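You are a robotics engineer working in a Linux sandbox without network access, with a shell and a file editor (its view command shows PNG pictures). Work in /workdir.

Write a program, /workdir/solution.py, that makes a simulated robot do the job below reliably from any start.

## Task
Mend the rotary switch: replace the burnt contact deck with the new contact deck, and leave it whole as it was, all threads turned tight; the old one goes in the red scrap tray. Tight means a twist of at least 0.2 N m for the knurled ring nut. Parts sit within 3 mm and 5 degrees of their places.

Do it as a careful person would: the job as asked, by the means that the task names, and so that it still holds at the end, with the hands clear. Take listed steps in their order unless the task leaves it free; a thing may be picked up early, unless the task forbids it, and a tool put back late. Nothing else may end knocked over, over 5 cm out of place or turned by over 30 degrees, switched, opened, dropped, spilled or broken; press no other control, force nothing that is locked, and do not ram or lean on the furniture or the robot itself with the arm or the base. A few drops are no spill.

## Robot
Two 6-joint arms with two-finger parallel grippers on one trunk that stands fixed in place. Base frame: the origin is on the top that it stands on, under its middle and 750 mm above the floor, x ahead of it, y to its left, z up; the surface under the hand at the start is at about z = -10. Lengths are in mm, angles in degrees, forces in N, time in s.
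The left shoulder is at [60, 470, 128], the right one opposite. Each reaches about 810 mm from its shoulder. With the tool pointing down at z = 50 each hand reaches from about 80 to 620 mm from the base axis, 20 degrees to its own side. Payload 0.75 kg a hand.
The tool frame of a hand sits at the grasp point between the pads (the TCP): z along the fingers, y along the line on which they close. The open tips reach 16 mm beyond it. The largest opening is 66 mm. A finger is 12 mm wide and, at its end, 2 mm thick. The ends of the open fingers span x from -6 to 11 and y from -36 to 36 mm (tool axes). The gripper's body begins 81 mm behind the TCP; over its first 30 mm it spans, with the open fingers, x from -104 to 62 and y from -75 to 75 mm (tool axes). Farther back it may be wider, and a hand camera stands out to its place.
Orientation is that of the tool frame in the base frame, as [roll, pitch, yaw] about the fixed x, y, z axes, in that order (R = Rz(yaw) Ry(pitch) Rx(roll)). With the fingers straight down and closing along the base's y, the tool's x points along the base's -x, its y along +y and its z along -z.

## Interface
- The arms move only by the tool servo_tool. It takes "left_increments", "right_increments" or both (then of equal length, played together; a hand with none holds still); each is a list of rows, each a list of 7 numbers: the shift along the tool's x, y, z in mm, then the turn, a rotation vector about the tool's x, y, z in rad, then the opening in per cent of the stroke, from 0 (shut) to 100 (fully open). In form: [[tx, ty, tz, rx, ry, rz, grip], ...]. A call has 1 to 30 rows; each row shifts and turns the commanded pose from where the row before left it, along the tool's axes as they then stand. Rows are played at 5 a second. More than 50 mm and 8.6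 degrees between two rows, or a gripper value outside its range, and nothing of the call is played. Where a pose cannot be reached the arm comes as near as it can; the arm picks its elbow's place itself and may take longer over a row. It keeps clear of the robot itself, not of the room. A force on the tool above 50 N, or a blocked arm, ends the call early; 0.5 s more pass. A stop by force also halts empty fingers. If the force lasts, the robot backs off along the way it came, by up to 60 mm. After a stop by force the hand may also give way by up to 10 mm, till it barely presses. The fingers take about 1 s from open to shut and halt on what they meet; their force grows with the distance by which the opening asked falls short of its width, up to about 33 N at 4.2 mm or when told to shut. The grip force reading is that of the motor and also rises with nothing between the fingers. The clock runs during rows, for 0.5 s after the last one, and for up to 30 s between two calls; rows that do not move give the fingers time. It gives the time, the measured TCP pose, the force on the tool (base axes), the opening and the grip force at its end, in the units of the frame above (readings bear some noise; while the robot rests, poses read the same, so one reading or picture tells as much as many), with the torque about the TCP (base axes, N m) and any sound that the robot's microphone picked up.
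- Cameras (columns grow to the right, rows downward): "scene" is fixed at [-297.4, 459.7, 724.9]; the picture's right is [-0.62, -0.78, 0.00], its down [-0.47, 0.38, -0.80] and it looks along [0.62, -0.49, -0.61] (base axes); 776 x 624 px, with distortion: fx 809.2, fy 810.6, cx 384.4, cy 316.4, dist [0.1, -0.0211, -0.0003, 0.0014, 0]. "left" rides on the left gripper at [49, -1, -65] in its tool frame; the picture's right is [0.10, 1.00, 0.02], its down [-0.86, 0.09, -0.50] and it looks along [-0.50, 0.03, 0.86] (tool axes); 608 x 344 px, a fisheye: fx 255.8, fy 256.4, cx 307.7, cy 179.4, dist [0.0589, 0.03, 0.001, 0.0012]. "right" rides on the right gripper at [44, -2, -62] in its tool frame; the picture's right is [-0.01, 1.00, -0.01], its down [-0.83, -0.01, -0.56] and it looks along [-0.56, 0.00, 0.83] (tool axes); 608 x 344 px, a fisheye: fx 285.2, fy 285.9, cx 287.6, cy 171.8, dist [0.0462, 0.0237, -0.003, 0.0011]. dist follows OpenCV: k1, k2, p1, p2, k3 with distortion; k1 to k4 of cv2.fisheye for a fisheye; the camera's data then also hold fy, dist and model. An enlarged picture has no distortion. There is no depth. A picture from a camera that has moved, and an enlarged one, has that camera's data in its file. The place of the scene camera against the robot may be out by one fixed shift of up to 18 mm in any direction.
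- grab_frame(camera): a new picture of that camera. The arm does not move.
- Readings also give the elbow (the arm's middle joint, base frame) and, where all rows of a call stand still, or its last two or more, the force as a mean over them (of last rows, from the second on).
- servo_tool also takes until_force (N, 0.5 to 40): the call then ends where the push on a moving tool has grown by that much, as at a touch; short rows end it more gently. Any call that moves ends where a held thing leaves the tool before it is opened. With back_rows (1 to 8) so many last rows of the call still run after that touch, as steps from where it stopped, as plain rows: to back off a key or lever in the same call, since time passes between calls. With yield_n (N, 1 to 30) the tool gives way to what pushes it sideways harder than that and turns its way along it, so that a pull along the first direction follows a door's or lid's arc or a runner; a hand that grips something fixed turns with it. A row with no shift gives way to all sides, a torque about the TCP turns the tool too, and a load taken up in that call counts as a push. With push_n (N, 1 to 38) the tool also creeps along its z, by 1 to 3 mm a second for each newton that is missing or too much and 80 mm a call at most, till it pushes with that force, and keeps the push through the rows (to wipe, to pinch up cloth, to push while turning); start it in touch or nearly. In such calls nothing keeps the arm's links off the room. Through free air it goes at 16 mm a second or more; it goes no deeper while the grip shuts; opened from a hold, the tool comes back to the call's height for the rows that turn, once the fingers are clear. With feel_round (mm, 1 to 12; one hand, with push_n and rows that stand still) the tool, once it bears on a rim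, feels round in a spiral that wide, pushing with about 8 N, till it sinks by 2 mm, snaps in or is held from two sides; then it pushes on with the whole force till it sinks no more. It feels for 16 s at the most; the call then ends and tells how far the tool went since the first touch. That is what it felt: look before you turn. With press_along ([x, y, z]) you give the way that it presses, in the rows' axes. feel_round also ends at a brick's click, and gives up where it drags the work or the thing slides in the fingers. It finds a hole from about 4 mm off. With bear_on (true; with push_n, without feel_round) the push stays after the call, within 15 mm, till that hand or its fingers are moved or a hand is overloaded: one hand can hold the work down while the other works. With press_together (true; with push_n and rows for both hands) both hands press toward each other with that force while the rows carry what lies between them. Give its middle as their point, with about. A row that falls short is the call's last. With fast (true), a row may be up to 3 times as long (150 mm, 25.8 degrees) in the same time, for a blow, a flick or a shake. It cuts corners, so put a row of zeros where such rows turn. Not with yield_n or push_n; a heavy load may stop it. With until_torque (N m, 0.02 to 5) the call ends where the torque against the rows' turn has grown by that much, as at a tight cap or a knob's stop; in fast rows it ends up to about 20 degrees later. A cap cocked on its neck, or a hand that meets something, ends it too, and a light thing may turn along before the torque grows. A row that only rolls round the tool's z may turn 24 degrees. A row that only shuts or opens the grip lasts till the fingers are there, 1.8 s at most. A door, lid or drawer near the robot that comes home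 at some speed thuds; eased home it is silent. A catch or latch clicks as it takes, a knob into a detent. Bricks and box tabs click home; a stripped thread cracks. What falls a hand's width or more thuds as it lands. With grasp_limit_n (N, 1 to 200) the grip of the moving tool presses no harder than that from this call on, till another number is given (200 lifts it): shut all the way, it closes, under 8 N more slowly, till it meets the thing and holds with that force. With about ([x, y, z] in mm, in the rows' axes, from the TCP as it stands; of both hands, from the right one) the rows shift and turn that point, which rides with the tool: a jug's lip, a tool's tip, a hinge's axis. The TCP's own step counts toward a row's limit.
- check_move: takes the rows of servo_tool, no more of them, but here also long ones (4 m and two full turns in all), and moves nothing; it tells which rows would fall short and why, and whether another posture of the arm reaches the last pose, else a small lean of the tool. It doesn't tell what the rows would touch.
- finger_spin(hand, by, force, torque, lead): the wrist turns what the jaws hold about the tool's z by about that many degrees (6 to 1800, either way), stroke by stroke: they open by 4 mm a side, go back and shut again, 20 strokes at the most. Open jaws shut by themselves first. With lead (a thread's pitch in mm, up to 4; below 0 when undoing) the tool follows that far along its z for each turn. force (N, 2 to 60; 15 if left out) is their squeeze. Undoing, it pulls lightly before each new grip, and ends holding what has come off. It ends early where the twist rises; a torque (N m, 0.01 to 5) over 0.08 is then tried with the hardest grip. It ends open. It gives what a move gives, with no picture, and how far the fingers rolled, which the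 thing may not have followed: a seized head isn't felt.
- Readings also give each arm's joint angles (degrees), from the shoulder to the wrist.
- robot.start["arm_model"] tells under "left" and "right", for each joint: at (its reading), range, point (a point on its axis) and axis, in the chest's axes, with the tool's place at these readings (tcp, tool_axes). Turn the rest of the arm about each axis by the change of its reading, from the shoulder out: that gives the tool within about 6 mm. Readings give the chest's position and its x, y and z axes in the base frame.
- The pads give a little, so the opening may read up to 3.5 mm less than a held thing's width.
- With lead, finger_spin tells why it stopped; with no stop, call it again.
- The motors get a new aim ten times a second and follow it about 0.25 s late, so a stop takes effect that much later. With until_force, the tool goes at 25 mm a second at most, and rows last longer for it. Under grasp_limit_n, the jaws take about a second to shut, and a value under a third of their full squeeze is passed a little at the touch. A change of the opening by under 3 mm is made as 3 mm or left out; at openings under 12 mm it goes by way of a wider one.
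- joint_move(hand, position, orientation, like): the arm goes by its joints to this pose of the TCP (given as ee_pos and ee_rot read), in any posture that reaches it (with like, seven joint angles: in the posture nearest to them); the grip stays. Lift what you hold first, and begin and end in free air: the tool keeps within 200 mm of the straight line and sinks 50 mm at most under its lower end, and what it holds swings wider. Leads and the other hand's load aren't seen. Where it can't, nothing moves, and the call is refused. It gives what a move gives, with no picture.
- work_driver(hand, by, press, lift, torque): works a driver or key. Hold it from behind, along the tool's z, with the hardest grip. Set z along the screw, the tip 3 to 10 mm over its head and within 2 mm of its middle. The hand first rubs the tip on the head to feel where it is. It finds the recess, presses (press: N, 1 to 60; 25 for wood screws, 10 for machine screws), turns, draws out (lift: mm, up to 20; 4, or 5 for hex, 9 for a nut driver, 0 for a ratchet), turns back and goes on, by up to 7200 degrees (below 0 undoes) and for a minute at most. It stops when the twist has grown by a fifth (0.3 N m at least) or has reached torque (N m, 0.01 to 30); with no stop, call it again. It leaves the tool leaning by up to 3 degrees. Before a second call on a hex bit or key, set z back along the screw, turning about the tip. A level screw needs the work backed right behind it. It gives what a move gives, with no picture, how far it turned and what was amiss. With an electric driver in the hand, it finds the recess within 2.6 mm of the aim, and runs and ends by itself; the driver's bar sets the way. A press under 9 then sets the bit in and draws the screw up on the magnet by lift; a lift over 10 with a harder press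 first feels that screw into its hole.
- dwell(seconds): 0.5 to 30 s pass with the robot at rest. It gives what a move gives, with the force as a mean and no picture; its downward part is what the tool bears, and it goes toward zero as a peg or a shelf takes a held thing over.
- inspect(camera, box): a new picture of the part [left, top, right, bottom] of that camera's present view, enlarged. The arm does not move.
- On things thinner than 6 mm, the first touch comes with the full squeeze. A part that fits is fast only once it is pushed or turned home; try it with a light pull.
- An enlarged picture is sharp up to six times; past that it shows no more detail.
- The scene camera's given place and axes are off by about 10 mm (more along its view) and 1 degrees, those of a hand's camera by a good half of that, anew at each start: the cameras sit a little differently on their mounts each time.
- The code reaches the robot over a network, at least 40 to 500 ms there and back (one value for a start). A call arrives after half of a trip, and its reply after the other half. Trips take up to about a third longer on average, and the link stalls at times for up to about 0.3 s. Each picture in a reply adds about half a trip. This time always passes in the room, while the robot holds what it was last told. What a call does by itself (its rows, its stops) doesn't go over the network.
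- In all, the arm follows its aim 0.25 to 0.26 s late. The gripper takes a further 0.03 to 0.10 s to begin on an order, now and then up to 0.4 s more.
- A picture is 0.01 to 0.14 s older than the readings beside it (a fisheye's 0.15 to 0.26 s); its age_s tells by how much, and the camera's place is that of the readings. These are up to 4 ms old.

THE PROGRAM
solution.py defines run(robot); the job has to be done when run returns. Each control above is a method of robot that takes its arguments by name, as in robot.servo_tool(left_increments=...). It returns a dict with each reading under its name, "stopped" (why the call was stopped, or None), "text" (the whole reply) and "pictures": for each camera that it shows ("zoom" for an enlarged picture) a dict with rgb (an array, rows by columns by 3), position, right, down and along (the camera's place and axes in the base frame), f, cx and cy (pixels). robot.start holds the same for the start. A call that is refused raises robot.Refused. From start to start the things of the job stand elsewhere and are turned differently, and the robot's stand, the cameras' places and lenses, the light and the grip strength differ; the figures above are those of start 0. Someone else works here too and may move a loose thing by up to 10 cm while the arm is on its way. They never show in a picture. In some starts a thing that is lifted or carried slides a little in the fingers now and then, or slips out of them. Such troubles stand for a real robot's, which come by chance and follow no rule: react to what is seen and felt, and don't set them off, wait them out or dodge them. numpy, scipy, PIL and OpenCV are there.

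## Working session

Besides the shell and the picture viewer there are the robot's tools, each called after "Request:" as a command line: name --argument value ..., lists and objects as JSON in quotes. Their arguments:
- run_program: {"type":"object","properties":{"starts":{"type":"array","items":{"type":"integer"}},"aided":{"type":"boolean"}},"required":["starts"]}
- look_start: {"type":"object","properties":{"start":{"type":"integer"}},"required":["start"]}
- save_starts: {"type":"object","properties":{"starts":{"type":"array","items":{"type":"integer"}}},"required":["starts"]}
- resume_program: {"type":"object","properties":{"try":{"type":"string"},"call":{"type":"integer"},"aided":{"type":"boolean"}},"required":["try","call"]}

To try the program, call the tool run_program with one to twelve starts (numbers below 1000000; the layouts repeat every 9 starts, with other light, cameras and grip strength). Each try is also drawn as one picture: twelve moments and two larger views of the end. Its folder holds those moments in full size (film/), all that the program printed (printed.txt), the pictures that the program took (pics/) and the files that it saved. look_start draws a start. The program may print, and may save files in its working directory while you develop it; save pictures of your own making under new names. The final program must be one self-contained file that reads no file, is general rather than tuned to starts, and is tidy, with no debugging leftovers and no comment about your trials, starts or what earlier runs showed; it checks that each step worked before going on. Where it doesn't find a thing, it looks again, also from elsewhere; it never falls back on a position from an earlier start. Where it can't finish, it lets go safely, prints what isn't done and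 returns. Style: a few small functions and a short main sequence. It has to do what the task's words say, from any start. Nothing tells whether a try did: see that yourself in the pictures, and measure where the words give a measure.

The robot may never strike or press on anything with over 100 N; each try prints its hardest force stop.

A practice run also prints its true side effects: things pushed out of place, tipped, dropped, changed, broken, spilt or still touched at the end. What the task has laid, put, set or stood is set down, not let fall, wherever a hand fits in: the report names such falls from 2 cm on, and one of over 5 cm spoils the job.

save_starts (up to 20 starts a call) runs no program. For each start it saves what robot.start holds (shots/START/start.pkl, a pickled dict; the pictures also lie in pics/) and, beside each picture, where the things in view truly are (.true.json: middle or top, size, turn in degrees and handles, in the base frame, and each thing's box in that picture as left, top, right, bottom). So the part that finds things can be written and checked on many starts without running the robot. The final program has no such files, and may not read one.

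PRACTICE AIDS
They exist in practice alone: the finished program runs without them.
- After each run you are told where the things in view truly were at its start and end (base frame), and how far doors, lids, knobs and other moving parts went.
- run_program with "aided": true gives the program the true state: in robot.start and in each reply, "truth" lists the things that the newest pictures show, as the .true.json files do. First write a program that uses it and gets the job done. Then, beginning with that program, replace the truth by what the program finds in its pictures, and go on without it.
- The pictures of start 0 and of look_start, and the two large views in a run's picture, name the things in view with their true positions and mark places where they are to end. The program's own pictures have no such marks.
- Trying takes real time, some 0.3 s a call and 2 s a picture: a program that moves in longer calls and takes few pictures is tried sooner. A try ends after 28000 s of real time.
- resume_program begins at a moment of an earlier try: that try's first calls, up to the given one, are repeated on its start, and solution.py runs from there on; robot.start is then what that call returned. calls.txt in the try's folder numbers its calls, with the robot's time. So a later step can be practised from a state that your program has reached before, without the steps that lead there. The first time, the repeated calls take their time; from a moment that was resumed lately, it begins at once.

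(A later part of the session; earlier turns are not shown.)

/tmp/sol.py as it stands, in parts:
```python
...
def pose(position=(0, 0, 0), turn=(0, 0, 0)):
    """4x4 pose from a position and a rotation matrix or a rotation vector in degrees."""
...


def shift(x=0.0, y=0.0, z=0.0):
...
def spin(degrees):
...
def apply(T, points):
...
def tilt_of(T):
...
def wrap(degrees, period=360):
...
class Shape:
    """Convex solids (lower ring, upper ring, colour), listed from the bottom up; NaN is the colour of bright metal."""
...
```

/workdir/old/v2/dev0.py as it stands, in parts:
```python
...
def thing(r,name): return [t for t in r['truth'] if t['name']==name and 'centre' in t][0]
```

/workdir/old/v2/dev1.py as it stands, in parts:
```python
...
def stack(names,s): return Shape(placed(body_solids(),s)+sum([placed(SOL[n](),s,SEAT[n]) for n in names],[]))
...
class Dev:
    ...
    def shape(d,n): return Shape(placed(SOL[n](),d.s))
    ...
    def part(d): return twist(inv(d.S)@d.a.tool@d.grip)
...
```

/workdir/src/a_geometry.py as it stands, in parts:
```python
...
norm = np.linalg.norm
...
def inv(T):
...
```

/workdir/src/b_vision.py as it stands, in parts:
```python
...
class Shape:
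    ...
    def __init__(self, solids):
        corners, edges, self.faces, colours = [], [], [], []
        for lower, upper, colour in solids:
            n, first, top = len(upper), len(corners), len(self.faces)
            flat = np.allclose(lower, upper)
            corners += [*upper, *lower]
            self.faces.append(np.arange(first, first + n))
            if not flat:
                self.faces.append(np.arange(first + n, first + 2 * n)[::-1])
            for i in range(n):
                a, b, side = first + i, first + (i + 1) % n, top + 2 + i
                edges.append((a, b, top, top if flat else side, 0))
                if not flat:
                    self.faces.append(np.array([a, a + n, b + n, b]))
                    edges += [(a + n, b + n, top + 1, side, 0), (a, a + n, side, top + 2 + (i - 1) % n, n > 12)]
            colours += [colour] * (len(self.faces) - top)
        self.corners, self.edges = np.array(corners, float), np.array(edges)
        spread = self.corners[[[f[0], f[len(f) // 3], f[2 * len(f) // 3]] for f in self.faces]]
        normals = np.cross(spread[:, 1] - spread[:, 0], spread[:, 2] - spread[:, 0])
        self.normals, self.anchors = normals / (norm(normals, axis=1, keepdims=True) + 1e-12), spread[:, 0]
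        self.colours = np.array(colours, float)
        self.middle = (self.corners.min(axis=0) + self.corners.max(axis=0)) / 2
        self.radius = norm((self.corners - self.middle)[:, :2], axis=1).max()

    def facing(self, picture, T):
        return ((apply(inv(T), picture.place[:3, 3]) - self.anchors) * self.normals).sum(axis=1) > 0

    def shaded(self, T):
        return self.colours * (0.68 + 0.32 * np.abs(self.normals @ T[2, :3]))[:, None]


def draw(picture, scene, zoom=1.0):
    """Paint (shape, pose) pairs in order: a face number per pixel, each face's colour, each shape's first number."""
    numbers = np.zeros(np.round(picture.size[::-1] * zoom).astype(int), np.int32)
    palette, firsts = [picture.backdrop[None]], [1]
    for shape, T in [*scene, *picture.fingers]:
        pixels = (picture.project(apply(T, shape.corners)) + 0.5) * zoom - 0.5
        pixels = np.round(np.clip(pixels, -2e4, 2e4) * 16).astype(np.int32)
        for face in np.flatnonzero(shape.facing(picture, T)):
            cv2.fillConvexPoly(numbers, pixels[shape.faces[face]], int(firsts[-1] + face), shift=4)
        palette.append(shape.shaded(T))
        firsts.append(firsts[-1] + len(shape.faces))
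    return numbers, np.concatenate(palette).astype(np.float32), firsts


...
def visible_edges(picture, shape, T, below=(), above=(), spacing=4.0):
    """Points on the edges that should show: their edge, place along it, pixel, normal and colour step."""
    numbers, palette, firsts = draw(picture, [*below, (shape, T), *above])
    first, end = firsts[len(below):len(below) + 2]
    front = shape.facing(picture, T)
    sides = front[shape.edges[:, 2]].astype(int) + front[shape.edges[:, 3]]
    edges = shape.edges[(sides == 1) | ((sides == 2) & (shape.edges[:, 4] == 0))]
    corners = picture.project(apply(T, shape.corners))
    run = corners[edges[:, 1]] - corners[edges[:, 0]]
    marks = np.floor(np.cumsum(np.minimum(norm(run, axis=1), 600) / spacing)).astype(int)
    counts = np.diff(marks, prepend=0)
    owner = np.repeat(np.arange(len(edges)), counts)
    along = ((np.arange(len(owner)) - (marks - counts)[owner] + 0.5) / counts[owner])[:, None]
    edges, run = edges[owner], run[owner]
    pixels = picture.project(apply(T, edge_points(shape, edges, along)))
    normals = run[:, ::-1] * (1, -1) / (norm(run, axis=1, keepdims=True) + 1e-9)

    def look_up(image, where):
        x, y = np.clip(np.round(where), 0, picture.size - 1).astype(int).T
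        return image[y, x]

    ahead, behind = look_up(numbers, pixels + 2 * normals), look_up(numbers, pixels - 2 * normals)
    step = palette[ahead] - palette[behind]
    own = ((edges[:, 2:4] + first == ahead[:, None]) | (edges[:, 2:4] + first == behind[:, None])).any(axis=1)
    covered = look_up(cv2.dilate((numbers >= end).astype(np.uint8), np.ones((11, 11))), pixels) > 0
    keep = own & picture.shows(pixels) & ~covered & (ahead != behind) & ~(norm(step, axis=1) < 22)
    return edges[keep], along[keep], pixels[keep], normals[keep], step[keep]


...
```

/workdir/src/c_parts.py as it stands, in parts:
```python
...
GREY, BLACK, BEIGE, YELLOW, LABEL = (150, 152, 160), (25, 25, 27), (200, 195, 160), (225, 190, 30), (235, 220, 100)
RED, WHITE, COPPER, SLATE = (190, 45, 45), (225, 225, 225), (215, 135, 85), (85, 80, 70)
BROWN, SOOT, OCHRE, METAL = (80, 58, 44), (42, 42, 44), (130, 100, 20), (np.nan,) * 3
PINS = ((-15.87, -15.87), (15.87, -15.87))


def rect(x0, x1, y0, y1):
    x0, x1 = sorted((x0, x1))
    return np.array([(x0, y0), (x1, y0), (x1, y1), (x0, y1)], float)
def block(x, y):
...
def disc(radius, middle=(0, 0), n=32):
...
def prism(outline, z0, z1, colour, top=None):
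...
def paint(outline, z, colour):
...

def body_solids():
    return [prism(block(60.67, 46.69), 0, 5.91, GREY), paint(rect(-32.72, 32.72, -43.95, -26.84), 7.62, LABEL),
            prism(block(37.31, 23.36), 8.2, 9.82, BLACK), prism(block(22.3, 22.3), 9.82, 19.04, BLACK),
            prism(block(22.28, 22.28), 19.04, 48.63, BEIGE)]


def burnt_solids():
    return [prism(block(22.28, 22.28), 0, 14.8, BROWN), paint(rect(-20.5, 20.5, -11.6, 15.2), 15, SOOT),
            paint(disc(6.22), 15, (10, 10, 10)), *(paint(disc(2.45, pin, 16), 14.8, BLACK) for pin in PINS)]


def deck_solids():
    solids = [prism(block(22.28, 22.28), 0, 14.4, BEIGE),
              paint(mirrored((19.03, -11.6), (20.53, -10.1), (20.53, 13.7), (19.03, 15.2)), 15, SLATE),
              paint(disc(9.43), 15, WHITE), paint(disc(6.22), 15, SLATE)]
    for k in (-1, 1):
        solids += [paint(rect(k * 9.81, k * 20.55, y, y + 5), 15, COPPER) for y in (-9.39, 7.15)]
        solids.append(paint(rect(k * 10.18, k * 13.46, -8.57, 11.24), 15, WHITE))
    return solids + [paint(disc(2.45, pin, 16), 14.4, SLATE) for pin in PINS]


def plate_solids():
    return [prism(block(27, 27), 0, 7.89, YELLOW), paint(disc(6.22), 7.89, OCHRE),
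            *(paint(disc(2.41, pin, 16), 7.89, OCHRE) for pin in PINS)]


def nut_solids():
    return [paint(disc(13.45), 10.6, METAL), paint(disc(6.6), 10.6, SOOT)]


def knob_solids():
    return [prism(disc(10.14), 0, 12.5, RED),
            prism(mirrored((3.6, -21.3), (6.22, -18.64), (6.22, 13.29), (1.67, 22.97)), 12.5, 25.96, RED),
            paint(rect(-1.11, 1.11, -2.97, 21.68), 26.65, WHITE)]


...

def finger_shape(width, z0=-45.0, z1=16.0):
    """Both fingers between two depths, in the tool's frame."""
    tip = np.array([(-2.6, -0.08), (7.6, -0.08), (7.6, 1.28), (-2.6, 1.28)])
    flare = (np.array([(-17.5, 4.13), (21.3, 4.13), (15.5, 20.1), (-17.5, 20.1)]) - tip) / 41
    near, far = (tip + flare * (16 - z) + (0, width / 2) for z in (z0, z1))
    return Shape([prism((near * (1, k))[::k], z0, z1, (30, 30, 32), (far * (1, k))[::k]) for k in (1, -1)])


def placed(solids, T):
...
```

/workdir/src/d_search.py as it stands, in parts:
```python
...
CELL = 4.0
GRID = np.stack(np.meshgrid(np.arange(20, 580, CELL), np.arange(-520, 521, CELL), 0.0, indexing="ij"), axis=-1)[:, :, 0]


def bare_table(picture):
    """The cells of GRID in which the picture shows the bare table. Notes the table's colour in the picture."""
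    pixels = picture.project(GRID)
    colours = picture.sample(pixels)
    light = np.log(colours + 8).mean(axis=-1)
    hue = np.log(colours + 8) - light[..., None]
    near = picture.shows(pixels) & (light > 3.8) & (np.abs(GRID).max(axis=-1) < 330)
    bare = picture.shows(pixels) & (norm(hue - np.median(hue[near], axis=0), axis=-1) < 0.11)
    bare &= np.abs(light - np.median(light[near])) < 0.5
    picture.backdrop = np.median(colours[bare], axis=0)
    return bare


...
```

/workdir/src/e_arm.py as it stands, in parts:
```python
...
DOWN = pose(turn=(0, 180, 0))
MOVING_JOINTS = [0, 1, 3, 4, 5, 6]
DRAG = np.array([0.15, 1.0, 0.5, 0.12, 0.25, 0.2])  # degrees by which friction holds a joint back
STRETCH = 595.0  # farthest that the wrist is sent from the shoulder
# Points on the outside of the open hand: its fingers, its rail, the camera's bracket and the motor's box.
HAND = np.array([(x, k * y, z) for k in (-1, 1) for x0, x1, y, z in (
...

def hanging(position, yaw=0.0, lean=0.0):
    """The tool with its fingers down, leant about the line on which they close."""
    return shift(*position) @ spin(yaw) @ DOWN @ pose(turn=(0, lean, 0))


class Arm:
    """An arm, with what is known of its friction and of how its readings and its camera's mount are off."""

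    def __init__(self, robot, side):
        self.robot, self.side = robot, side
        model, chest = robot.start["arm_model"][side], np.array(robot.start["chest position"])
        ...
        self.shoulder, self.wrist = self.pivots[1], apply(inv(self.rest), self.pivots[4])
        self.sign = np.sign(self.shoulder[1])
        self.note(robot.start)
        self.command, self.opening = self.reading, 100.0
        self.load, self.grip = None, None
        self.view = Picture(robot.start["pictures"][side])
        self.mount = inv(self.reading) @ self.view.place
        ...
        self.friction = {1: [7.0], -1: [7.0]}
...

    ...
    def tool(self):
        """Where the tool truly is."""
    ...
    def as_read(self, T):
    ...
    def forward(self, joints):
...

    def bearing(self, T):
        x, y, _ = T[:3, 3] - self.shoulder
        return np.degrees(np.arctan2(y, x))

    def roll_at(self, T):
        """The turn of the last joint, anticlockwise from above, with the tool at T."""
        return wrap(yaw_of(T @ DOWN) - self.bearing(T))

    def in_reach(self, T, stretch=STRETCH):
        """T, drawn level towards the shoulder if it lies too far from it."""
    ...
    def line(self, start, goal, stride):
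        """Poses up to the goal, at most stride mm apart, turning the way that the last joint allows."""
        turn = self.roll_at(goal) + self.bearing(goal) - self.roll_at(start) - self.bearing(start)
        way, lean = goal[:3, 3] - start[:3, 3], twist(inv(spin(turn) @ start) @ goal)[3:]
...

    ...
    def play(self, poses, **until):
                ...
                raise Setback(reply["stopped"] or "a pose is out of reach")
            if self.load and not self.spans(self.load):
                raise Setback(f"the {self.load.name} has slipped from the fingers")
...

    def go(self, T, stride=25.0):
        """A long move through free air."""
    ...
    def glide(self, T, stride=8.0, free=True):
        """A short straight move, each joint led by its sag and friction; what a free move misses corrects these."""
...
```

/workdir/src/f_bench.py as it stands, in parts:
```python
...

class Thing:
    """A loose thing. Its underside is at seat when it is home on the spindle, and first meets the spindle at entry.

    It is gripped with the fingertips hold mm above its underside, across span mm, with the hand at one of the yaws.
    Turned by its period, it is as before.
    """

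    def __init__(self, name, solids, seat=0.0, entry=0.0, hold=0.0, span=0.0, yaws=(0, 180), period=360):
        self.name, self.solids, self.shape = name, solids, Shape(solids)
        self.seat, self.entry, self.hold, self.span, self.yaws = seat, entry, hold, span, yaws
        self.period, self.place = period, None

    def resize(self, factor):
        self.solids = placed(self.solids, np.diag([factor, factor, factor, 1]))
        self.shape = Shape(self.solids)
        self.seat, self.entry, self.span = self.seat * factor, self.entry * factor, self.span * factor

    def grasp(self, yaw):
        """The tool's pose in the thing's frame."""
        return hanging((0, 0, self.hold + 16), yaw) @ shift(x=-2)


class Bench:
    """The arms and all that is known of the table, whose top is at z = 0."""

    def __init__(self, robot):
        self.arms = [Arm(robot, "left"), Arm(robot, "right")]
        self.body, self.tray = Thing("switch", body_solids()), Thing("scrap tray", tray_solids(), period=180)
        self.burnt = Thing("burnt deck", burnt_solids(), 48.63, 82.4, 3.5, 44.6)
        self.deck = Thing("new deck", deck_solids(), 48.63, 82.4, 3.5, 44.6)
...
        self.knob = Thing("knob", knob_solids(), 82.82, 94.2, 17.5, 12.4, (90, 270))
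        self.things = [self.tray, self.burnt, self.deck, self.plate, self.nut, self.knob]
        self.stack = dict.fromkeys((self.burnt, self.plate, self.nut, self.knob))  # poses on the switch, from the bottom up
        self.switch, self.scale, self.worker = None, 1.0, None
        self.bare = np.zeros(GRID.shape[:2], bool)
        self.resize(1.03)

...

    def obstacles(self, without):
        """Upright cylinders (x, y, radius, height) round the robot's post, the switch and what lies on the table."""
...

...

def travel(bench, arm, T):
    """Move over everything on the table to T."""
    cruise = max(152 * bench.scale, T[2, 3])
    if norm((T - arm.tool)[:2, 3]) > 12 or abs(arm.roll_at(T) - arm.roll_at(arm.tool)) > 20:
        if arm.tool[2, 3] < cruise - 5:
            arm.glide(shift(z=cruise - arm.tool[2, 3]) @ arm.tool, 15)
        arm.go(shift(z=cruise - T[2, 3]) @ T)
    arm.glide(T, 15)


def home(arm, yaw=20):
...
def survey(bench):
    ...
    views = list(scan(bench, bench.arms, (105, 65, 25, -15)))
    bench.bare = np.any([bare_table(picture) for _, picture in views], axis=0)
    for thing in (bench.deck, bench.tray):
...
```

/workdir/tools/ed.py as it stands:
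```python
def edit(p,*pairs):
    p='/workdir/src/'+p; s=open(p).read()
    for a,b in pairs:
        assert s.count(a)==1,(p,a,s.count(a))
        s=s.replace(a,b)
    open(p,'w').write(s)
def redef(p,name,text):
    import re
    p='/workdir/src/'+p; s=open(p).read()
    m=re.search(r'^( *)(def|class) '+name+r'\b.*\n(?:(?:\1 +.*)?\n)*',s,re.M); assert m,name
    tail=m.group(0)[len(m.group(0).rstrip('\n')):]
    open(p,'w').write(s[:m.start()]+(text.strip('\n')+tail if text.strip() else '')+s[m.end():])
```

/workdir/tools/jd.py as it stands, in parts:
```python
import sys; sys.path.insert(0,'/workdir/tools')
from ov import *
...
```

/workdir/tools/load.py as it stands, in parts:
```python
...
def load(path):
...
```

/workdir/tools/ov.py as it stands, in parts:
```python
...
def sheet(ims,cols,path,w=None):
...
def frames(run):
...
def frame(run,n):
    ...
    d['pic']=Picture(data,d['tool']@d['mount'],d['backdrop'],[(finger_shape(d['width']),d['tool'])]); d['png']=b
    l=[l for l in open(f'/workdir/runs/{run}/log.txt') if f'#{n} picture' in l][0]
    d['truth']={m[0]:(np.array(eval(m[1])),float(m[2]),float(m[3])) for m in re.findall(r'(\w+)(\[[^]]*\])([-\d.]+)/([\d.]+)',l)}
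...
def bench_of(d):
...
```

View /tmp/a.png

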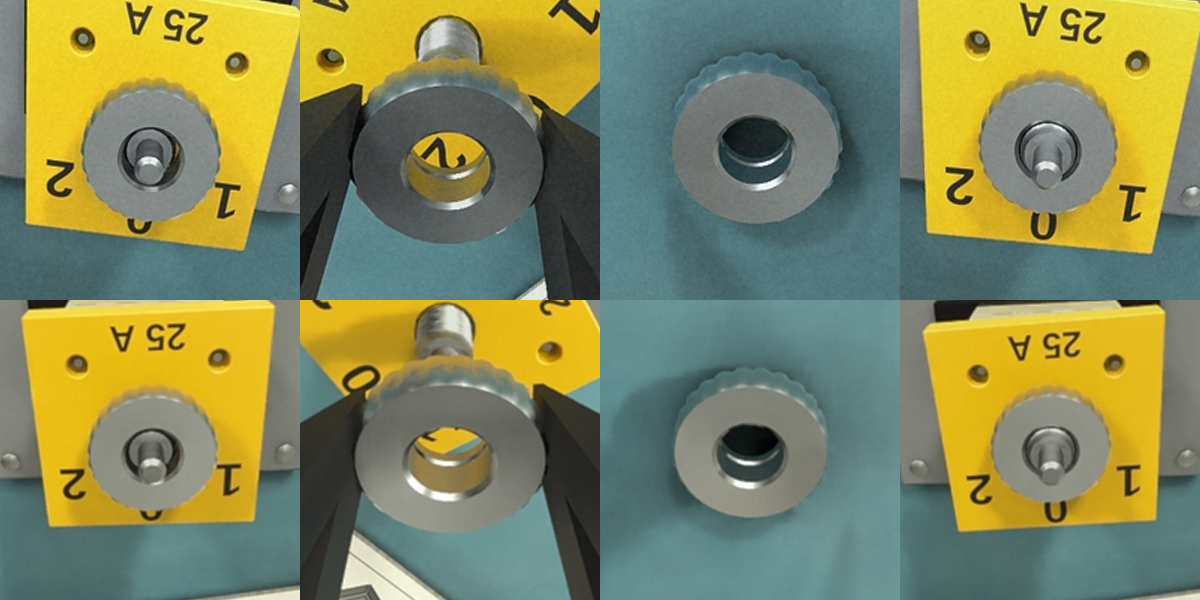

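```bash
cd /workdir && cat > /tmp/e3.py <<'EOF'
import sys; sys.path.insert(0,'/workdir/tools')
from ed import *
edit('b_vision.py',
("""        self.radius = norm((self.corners - self.middle)[:, :2], axis=1).max()

    def facing(self, picture, T):
        return ((apply(inv(T), picture.place[:3, 3]) - self.anchors) * self.normals).sum(axis=1) > 0
""","""        self.radius = norm((self.corners - self.middle)[:, :2], axis=1).max()

    def outline(self):
        \"\"\"Points every few mm along all edges.\"\"\"
        points = np.concatenate([np.linspace(a, b, int(norm(b - a) / 4) + 2) for a, b in self.corners[self.edges[:, :2]]])
        return points[np.unique(points // 4, axis=0, return_index=True)[1]]

    def grounded(self, T):
        \"\"\"The pose T, raised or lowered until the shape touches the table.\"\"\"
        return shift(z=-apply(T, self.corners)[:, 2].min()) @ T

    def facing(self, picture, T):
        \"\"\"The faces that are turned to the camera, from the back to the front.\"\"\"
        eye = apply(inv(T), picture.place[:3, 3])
        return np.flatnonzero(((eye - self.anchors) * self.normals).sum(axis=1) > 0)[::1 if eye[2] > self.middle[2] else -1]
"""),
("for face in np.flatnonzero(shape.facing(picture, T)):","for face in shape.facing(picture, T):"),
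("""    front = shape.facing(picture, T)
    sides = front[shape.edges[:, 2]].astype(int) + front[shape.edges[:, 3]]
""","""    sides = np.isin(shape.edges[:, 2:4], shape.facing(picture, T)).sum(axis=1)
"""))
edit('c_parts.py',
('''def body_solids():''','''def underside(outline, colour):
    return paint(outline[::-1], 0, colour)


def holes(colour):
    """The holes for the spindle and the guide pins, seen from below."""
    return [underside(disc(6.22), colour), *(underside(disc(2.45, pin, 16), colour) for pin in PINS)]


def body_solids():'''),
("""    return [prism(block(22.28, 22.28), 0, 14.8, BROWN), paint(rect(-20.5, 20.5, -11.6, 15.2), 15, SOOT),
""","""    return [*holes(BLACK), prism(block(22.28, 22.28), 0, 14.8, BROWN), paint(rect(-20.5, 20.5, -11.6, 15.2), 15, SOOT),
"""),
("solids = [prism(block(22.28, 22.28), 0, 14.4, BEIGE),","solids = [*holes(SLATE), prism(block(22.28, 22.28), 0, 14.4, BEIGE),"),
("return [prism(block(27, 27), 0, 7.89, YELLOW),","return [*holes(OCHRE), prism(block(27, 27), 0, 7.89, YELLOW),"),
("    return [paint(disc(13.45), 10.6, METAL), paint","    return [underside(disc(13.45), METAL), underside(disc(6.6), SOOT), paint(disc(13.45), 10.6, METAL), paint"),
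("    return [prism(disc(10.14), 0, 12.5, RED),","    return [underside(disc(3, n=16), BLACK), prism(disc(10.14), 0, 12.5, RED),"))
s=open('/workdir/src/e_arm.py').read()
a=s.index('# Points on the outside'); b=s.index('def hanging')
s=s[:a]+'''# The hand behind its fingers, as boxes that run back from a front face: x from, x to, half their width in y, z of the front.
HAND = np.array([(-20, 20, 62, -45), (-27, 27, 75, -81), (25, 66, 14, -55), (-112, -27, 23, -108)])
HAND_CORNERS = np.array([(x, k * y, z - back) for *xs, y, z in HAND for x in xs for k in (-1, 1) for back in (0, 50, 130)])


'''+s[b:]
open('/workdir/src/e_arm.py','w').write(s)
edit('e_arm.py',
('''class Arm:''','''def heading(T):
    """The yaw of the hanging tool that closes along the same line as the tool at T."""
    return np.degrees(np.arctan2(-T[0, 1], T[1, 1]))


def intrusion(points, opening):
    """How deep these points, given in the tool's frame, reach into the hand or the room that it needs."""
    x, y, z = points.T
    flare = np.clip(16 - z, 0, 45)
    fingers = (-6 - 0.36 * flare, 11 + 0.33 * flare, opening / 2 + 3 + 0.46 * flare, 16)
    boxes = (fingers, *(HAND + (-7, 7, 7, 7)))
    return max(np.min([x - x0, x1 - x, half - np.abs(y), front - z], axis=0).max() for x0, x1, half, front in boxes)


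class Arm:'''),
("""        self.sign = np.sign(self.shoulder[1])
""","""        self.links = norm(np.diff(self.pivots[[1, 2, 4]], axis=0), axis=1)
        self.sign = np.sign(self.shoulder[1])
"""),
("        self.load, self.grip = None, None\n","        self.load, self.grip, self.span = None, None, 0.0\n"),
("if self.load and not self.spans(self.load):","if self.load and not self.spans(self.span):"))
redef('e_arm.py','roll_at','''
    def wrist_at(self, T):
        """The wrist's angles with the tool at T: the forearm's roll, the bend, the tool's roll (anticlockwise from above)."""
        (upper, fore), way = self.links, apply(T, self.wrist) - self.shoulder
        dip = np.arccos(min(1, (way @ way + fore ** 2 - upper ** 2) / (2 * norm(way) * fore))) - np.arcsin(way[2] / norm(way))
        R = inv(spin(np.degrees(np.arctan2(way[1], way[0]))) @ pose(turn=(0, 90 + np.degrees(dip), 0))) @ T
        return np.degrees([np.arctan2(R[1, 2], R[0, 2]), np.arccos(np.clip(R[2, 2], -1, 1)), np.arctan2(-R[2, 1], -R[2, 0])])

    def roll_at(self, T):
        return self.wrist_at(T)[2]
''')
redef('e_arm.py','bearing','''
    def wound(self, T):
        """The heading of the tool at T, counted on through full turns as the last joint allows."""
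        x, y, _ = T[:3, 3] - self.shoulder
        return heading(T) - 360 * np.round((heading(T) - np.degrees(np.arctan2(y, x))) / 360)
''')
edit('e_arm.py',("turn = self.roll_at(goal) + self.bearing(goal) - self.roll_at(start) - self.bearing(start)","turn = self.wound(goal) - self.wound(start)"))
redef('e_arm.py','spans','''
    def spans(self, mm):
        """Whether the fingers stand as far apart as they do on a thing of this width."""
        return abs(self.width - mm + 1) < 4
''')
EOF
python /tmp/e3.py && cat > /tmp/t.py <<'EOF'
import sys; sys.path[:0]=['/workdir/src']
from e_arm import *
import pickle
class R: start=pickle.load(open('/workdir/shots/0/start.pkl','rb'))
for side in('left','right'):
    a=Arm(R,side)
    for q in ([51,13,68,0,99,51],[20,-10,90,40,60,-120],[60,20,80,-50,110,160]):
        print(side,q[3:],a.wrist_at(a.forward(np.array(q,float))))
a=Arm(R,'left')
for yaw in range(0,360,45): print(yaw,heading(hanging((0,0,0),yaw,40)),*[a.wrist_at(hanging((220,150,20),yaw,l)).round() for l in(-50,0,50)])
EOF
python /tmp/t.py
```

```text
left [0, 99, 51] [ 0.03 98.97 51.05]
left [40, 60, -120] [ -40.07   60.02 -120.01]
left [-50, 110, 160] [ 50.03 110.05 160.02]
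right [0, 99, 51] [ -0.03  98.97 -51.04]
right [40, 60, -120] [ 40.04  60.03 119.97]
right [-50, 110, 160] [ -50.02  110.03 -160.04]
0 -0.0 [ 65.  57. 137.] [ 0. 51. 63.] [-33.  90.  33.]
45 45.0 [ 37.  85. 144.] [  0.  51. 108.] [-59.  63.  42.]
90 90.0 [ 15. 106. 164.] [  0.  51. 153.] [-112.   35.   32.]
135 135.0 [ -10.  108. -168.] [  -0.   51. -162.] [129.  31. -25.]
180 180.0 [ -33.   90. -147.] [  -0.   51. -117.] [ 65.  57. -42.]
225 -135.0 [ -59.   63. -138.] [ -0.  51. -72.] [ 37.  85. -36.]
270 -90.00000000000001 [-112.   35. -148.] [ -0.  51. -27.] [ 15. 106. -16.]
315 -45.000000000000014 [129.  31. 154.] [ 0. 51. 18.] [-10. 108.  12.]
```

```bash
cd /workdir && cat > /tmp/e4.py <<'EOF'
import sys; sys.path.insert(0,'/workdir/tools')
from ed import *
redef('e_arm.py','roll_at','')
redef('e_arm.py','wound','''
    def bearing(self, T):
        x, y, _ = apply(T, self.wrist) - self.shoulder
        return np.degrees(np.arctan2(y, x))

    def roll_at(self, T):
        """The turn of the last joint, anticlockwise from above, with the tool hanging at T."""
        return wrap(heading(T) - self.bearing(T))
''')
edit('e_arm.py',("turn = self.wound(goal) - self.wound(start)","turn = self.roll_at(goal) + self.bearing(goal) - self.roll_at(start) - self.bearing(start)"))
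redef('e_arm.py','wrist_at','''
    def contortion(self, T):
        """By how many mm and degrees the pose T lies outside the arm's easy range; under 1 within it."""
        (upper, fore), way = self.links, apply(T, self.wrist) - self.shoulder
        dip = np.arccos(min(1, (way @ way + fore ** 2 - upper ** 2) / (2 * norm(way) * fore))) - np.arcsin(way[2] / norm(way))
        x, y, z = (spin(self.bearing(T)) @ pose(turn=(0, 90 + np.degrees(dip), 0)))[:3, 2] @ T[:3, :3]
        bend, plain = np.degrees(np.arccos(z)), self.roll_at(T)
        roll = max(abs(plain), abs(plain + wrap(np.degrees(np.arctan2(-y, -x)) - plain)))
        lifted = self.as_read(T @ shift(z=-50))
        excess = (norm(self.in_reach(lifted) - lifted), 250 - norm(way[:2]), roll - 165, bend - 116, 0.9 * tilt_of(T @ DOWN) - bend)
        return np.maximum(excess, 0).sum() + roll / 200
''')
edit('f_bench.py',
("""        self.burnt = Thing("burnt deck", burnt_solids(), 48.63, 82.4, 3.5, 44.6)
        self.deck = Thing("new deck", deck_solids(), 48.63, 82.4, 3.5, 44.6)
        self.plate = Thing("scale plate", plate_solids(), 63.6, 82.4, 0, 54)
        self.nut = Thing("ring nut", nut_solids(), 72.2, 82.4, 0, 26.8, (90,), 1)
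        self.knob = Thing("knob", knob_solids(), 82.82, 94.2, 17.5, 12.4, (90, 270))
""","""        self.burnt = Thing("burnt deck", burnt_solids(), 48.63, 82.4, 3.5, 7.4, SLAB_RESTS)
        self.deck = Thing("new deck", deck_solids(), 48.63, 82.4, 3.5, 7.4, SLAB_RESTS)
        self.plate = Thing("scale plate", plate_solids(), 63.6, 82.4, 0, 4, SLAB_RESTS)
        self.nut = Thing("ring nut", nut_solids(), 72.2, 82.4, 0, 5.3, NUT_RESTS, (90,), 1)
        self.knob = Thing("knob", knob_solids(), 82.82, 94.2, 17.5, 20, KNOB_RESTS, (90, 270))
"""),
("""        self.bare = np.zeros(GRID.shape[:2], bool)
""","""        self.post = Shape(post_solids()).outline()
        self.map_table(np.ones(GRID.shape[:2], bool))
"""),
("    bench.bare = np.any([bare_table(picture) for _, picture in views], axis=0)","    bench.map_table(np.any([bare_table(picture) for _, picture in views], axis=0))"))
redef('f_bench.py','Thing','''
class Thing:
    """A loose thing. Its underside is at seat when it is home on the spindle, and first meets the spindle at entry.

    To be fitted, it is gripped from above, the hand at one of the yaws and the fingertips hold mm over its underside.
    Any other grip goes for its core, so high up its axis. The rests are the turns with which it may lie on the table.
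    Turned by its period, it is as before.
    """

    def __init__(self, name, solids, seat=0.0, entry=0.0, hold=0.0, core=0.0, rests=(), yaws=(0, 180), period=360):
        self.name, self.solids, self.seat, self.entry, self.hold, self.core = name, solids, seat, entry, hold, core
        self.rests = [pose(turn=turn) for turn in ((0, 0, 0), *rests)]
        self.yaws, self.period, self.place = yaws, period, None
        self.resize(1)

    def resize(self, factor):
        self.solids = placed(self.solids, np.diag([factor, factor, factor, 1]))
        self.shape = Shape(self.solids)
        self.outline, self.seat, self.entry = self.shape.outline(), self.seat * factor, self.entry * factor

    def grasp(self, yaw):
        """The tool's pose in the thing's frame, for fitting it."""
        return hanging((0, 0, self.hold), yaw) @ inv(TIP)

    def lying(self, spot, step):
        """The poses, every step degrees, in which it may lie with its middle over this spot."""
        return [self.shape.grounded(shift(*spot[:2]) @ spin(yaw) @ rest @ pose(-self.shape.middle))
                for rest in self.rests for yaw in range(0, 360 if tilt_of(rest) else self.period, step)]
''')
redef('f_bench.py','obstacles','''
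    def map_table(self, bare):
        """Note where the table is bare, and how far each cell lies inside what is large and unknown."""
        self.bare = cv2.morphologyEx(bare.astype(np.uint8), cv2.MORPH_CLOSE, np.ones((3, 3))) > 0
        self.beyond = 80 - distances(distances(~self.bare) < 80)

    def obstacles(self, without):
        """Points on the robot's post, the switch and what lies on the table."""
        lying = [thing for thing in self.things if thing.place is not None and thing not in (without, *self.stack)]
        fitted = [self.body.outline, *(apply(T, part.outline) for part, T in self.stack.items())]
        return np.concatenate([self.post, *(apply(thing.place, thing.outline) for thing in lying),
                               *(apply(self.switch, points) for points in fitted if without not in self.stack)])
''')
redef('f_bench.py','strain','''
    def strain(self, arm, T, part, place):
        """How ill it suits an arm to hold a part at this place with the tool at T: under 1 where it is in reach and clear."""
        corners = apply(T, HAND_CORNERS)
        depths = (intrusion(apply(inv(T), self.obstacles(part)), span_of(part, inv(T) @ place) + GAPE),
                  12 - corners[:, 2].min(), (self.beyond[cells(corners)] - corners[:, 2] / 2).max())
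        return 2 * max(0, *depths) + arm.contortion(T)
''')
edit('f_bench.py',('''class Bench:''','''def span_of(part, grip):
    """A part's width between the fingers."""
    return np.ptp(apply(grip, part.shape.corners[part.shape.corners[:, 2] > part.core])[:, 1])


class Bench:'''))
redef('f_bench.py','travel','''
def travel(bench, arm, T):
    """Move over everything on the table to T, with the tool hanging on the way."""
    cruise = max(152 * bench.scale, T[2, 3])
    if norm((T - arm.tool)[:2, 3]) > 12 or abs(arm.roll_at(T) - arm.roll_at(arm.tool)) > 20:
        if arm.tool[2, 3] < cruise - 5 or tilt_of(arm.tool @ DOWN) > 10:
            arm.glide(hanging((*arm.tool[:2, 3], cruise), heading(arm.tool)), 15)
        arm.go(hanging((*T[:2, 3], cruise), heading(T)))
    arm.glide(T, 15)
''')
edit('e_arm.py',("MOVING_JOINTS =","TIP = shift(2, 0, 16)  # between the ends of the fingers\nGAPE = 14.0  # by how much the fingers open round a part\nMOVING_JOINTS ="))
edit('c_parts.py',("PINS = ((-15.87, -15.87), (15.87, -15.87))\n","""PINS = ((-15.87, -15.87), (15.87, -15.87))
SLAB_RESTS = ((180, 0, 0), (90, 0, 0), (-90, 0, 0), (0, 90, 0), (0, -90, 0))
KNOB_RESTS = ((180, 0, 0), (0, 106, 0), (0, -106, 0), (48, 0, 0), (-44, 0, 0))
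NUT_RESTS = ((90, 0, 0),)
"""),
("def finger_shape(",'''def post_solids():
    return [prism(disc(radius), 0, top, GREY) for radius, top in ((52, 75), (29, 120), (19, 300))]


def finger_shape('''))
edit('d_search.py',("def bare_table(picture):",'''def cells(points):
    """The index into GRID of the cells under these points."""
    return tuple(np.clip(np.round((points - GRID[0, 0])[..., :2] / CELL), 0, np.array(GRID.shape[:2]) - 1).astype(int).T)


def distances(mask):
    """How far each cell of a mask lies inside it, in mm."""
    return np.minimum(cv2.distanceTransform(mask.astype(np.uint8), cv2.DIST_L2, 5), 1000) * CELL


def bare_table(picture):'''),
("np.arange(20, 580, CELL)","np.arange(20, 620, CELL)"))
EOF
python /tmp/e4.py && cat > /tmp/t.py <<'EOF'
import sys; sys.path.insert(0,'/workdir/tools')
from ov import *
ims=[]
for s in (27,29,30,31,33,34):
    run=f'029_start{s}'; F=frames(run); ns=[n for n in F if 'zoom' not in F[n][1]]
    L=open(f'/workdir/runs/{run}/log.txt').read(); end=int(re.findall(r'#(\d+) picture',L[:L.index('worker')])[-1])
    ds=[frame(run,n) for n in ns if n<=end][-8:]
    b=bench_of(ds[-1]); b.map_table(np.any([bare_table(d['pic']) for d in ds],axis=0))
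    im=np.zeros(b.bare.shape+(3,),np.uint8); im[b.bare]=(60,160,140); im[b.beyond>0]=(120,40,40)
    im[cells(b.obstacles(None))]=(255,255,0)
    ims.append(cv2.resize(im[::-1,::-1].copy(),None,fx=1.6,fy=1.6,interpolation=cv2.INTER_NEAREST))
print(len(b.obstacles(None)),len(b.post)); t=time.time()
for i in range(100): b.strain(b.arms[0],hanging((200,0,20)),b.deck,shift(200,0))
print(time.time()-t)
sheet(ims,3,'/tmp/a.png')
EOF
python /tmp/t.py
```

```text
4896 3864
0.034322500228881836
```

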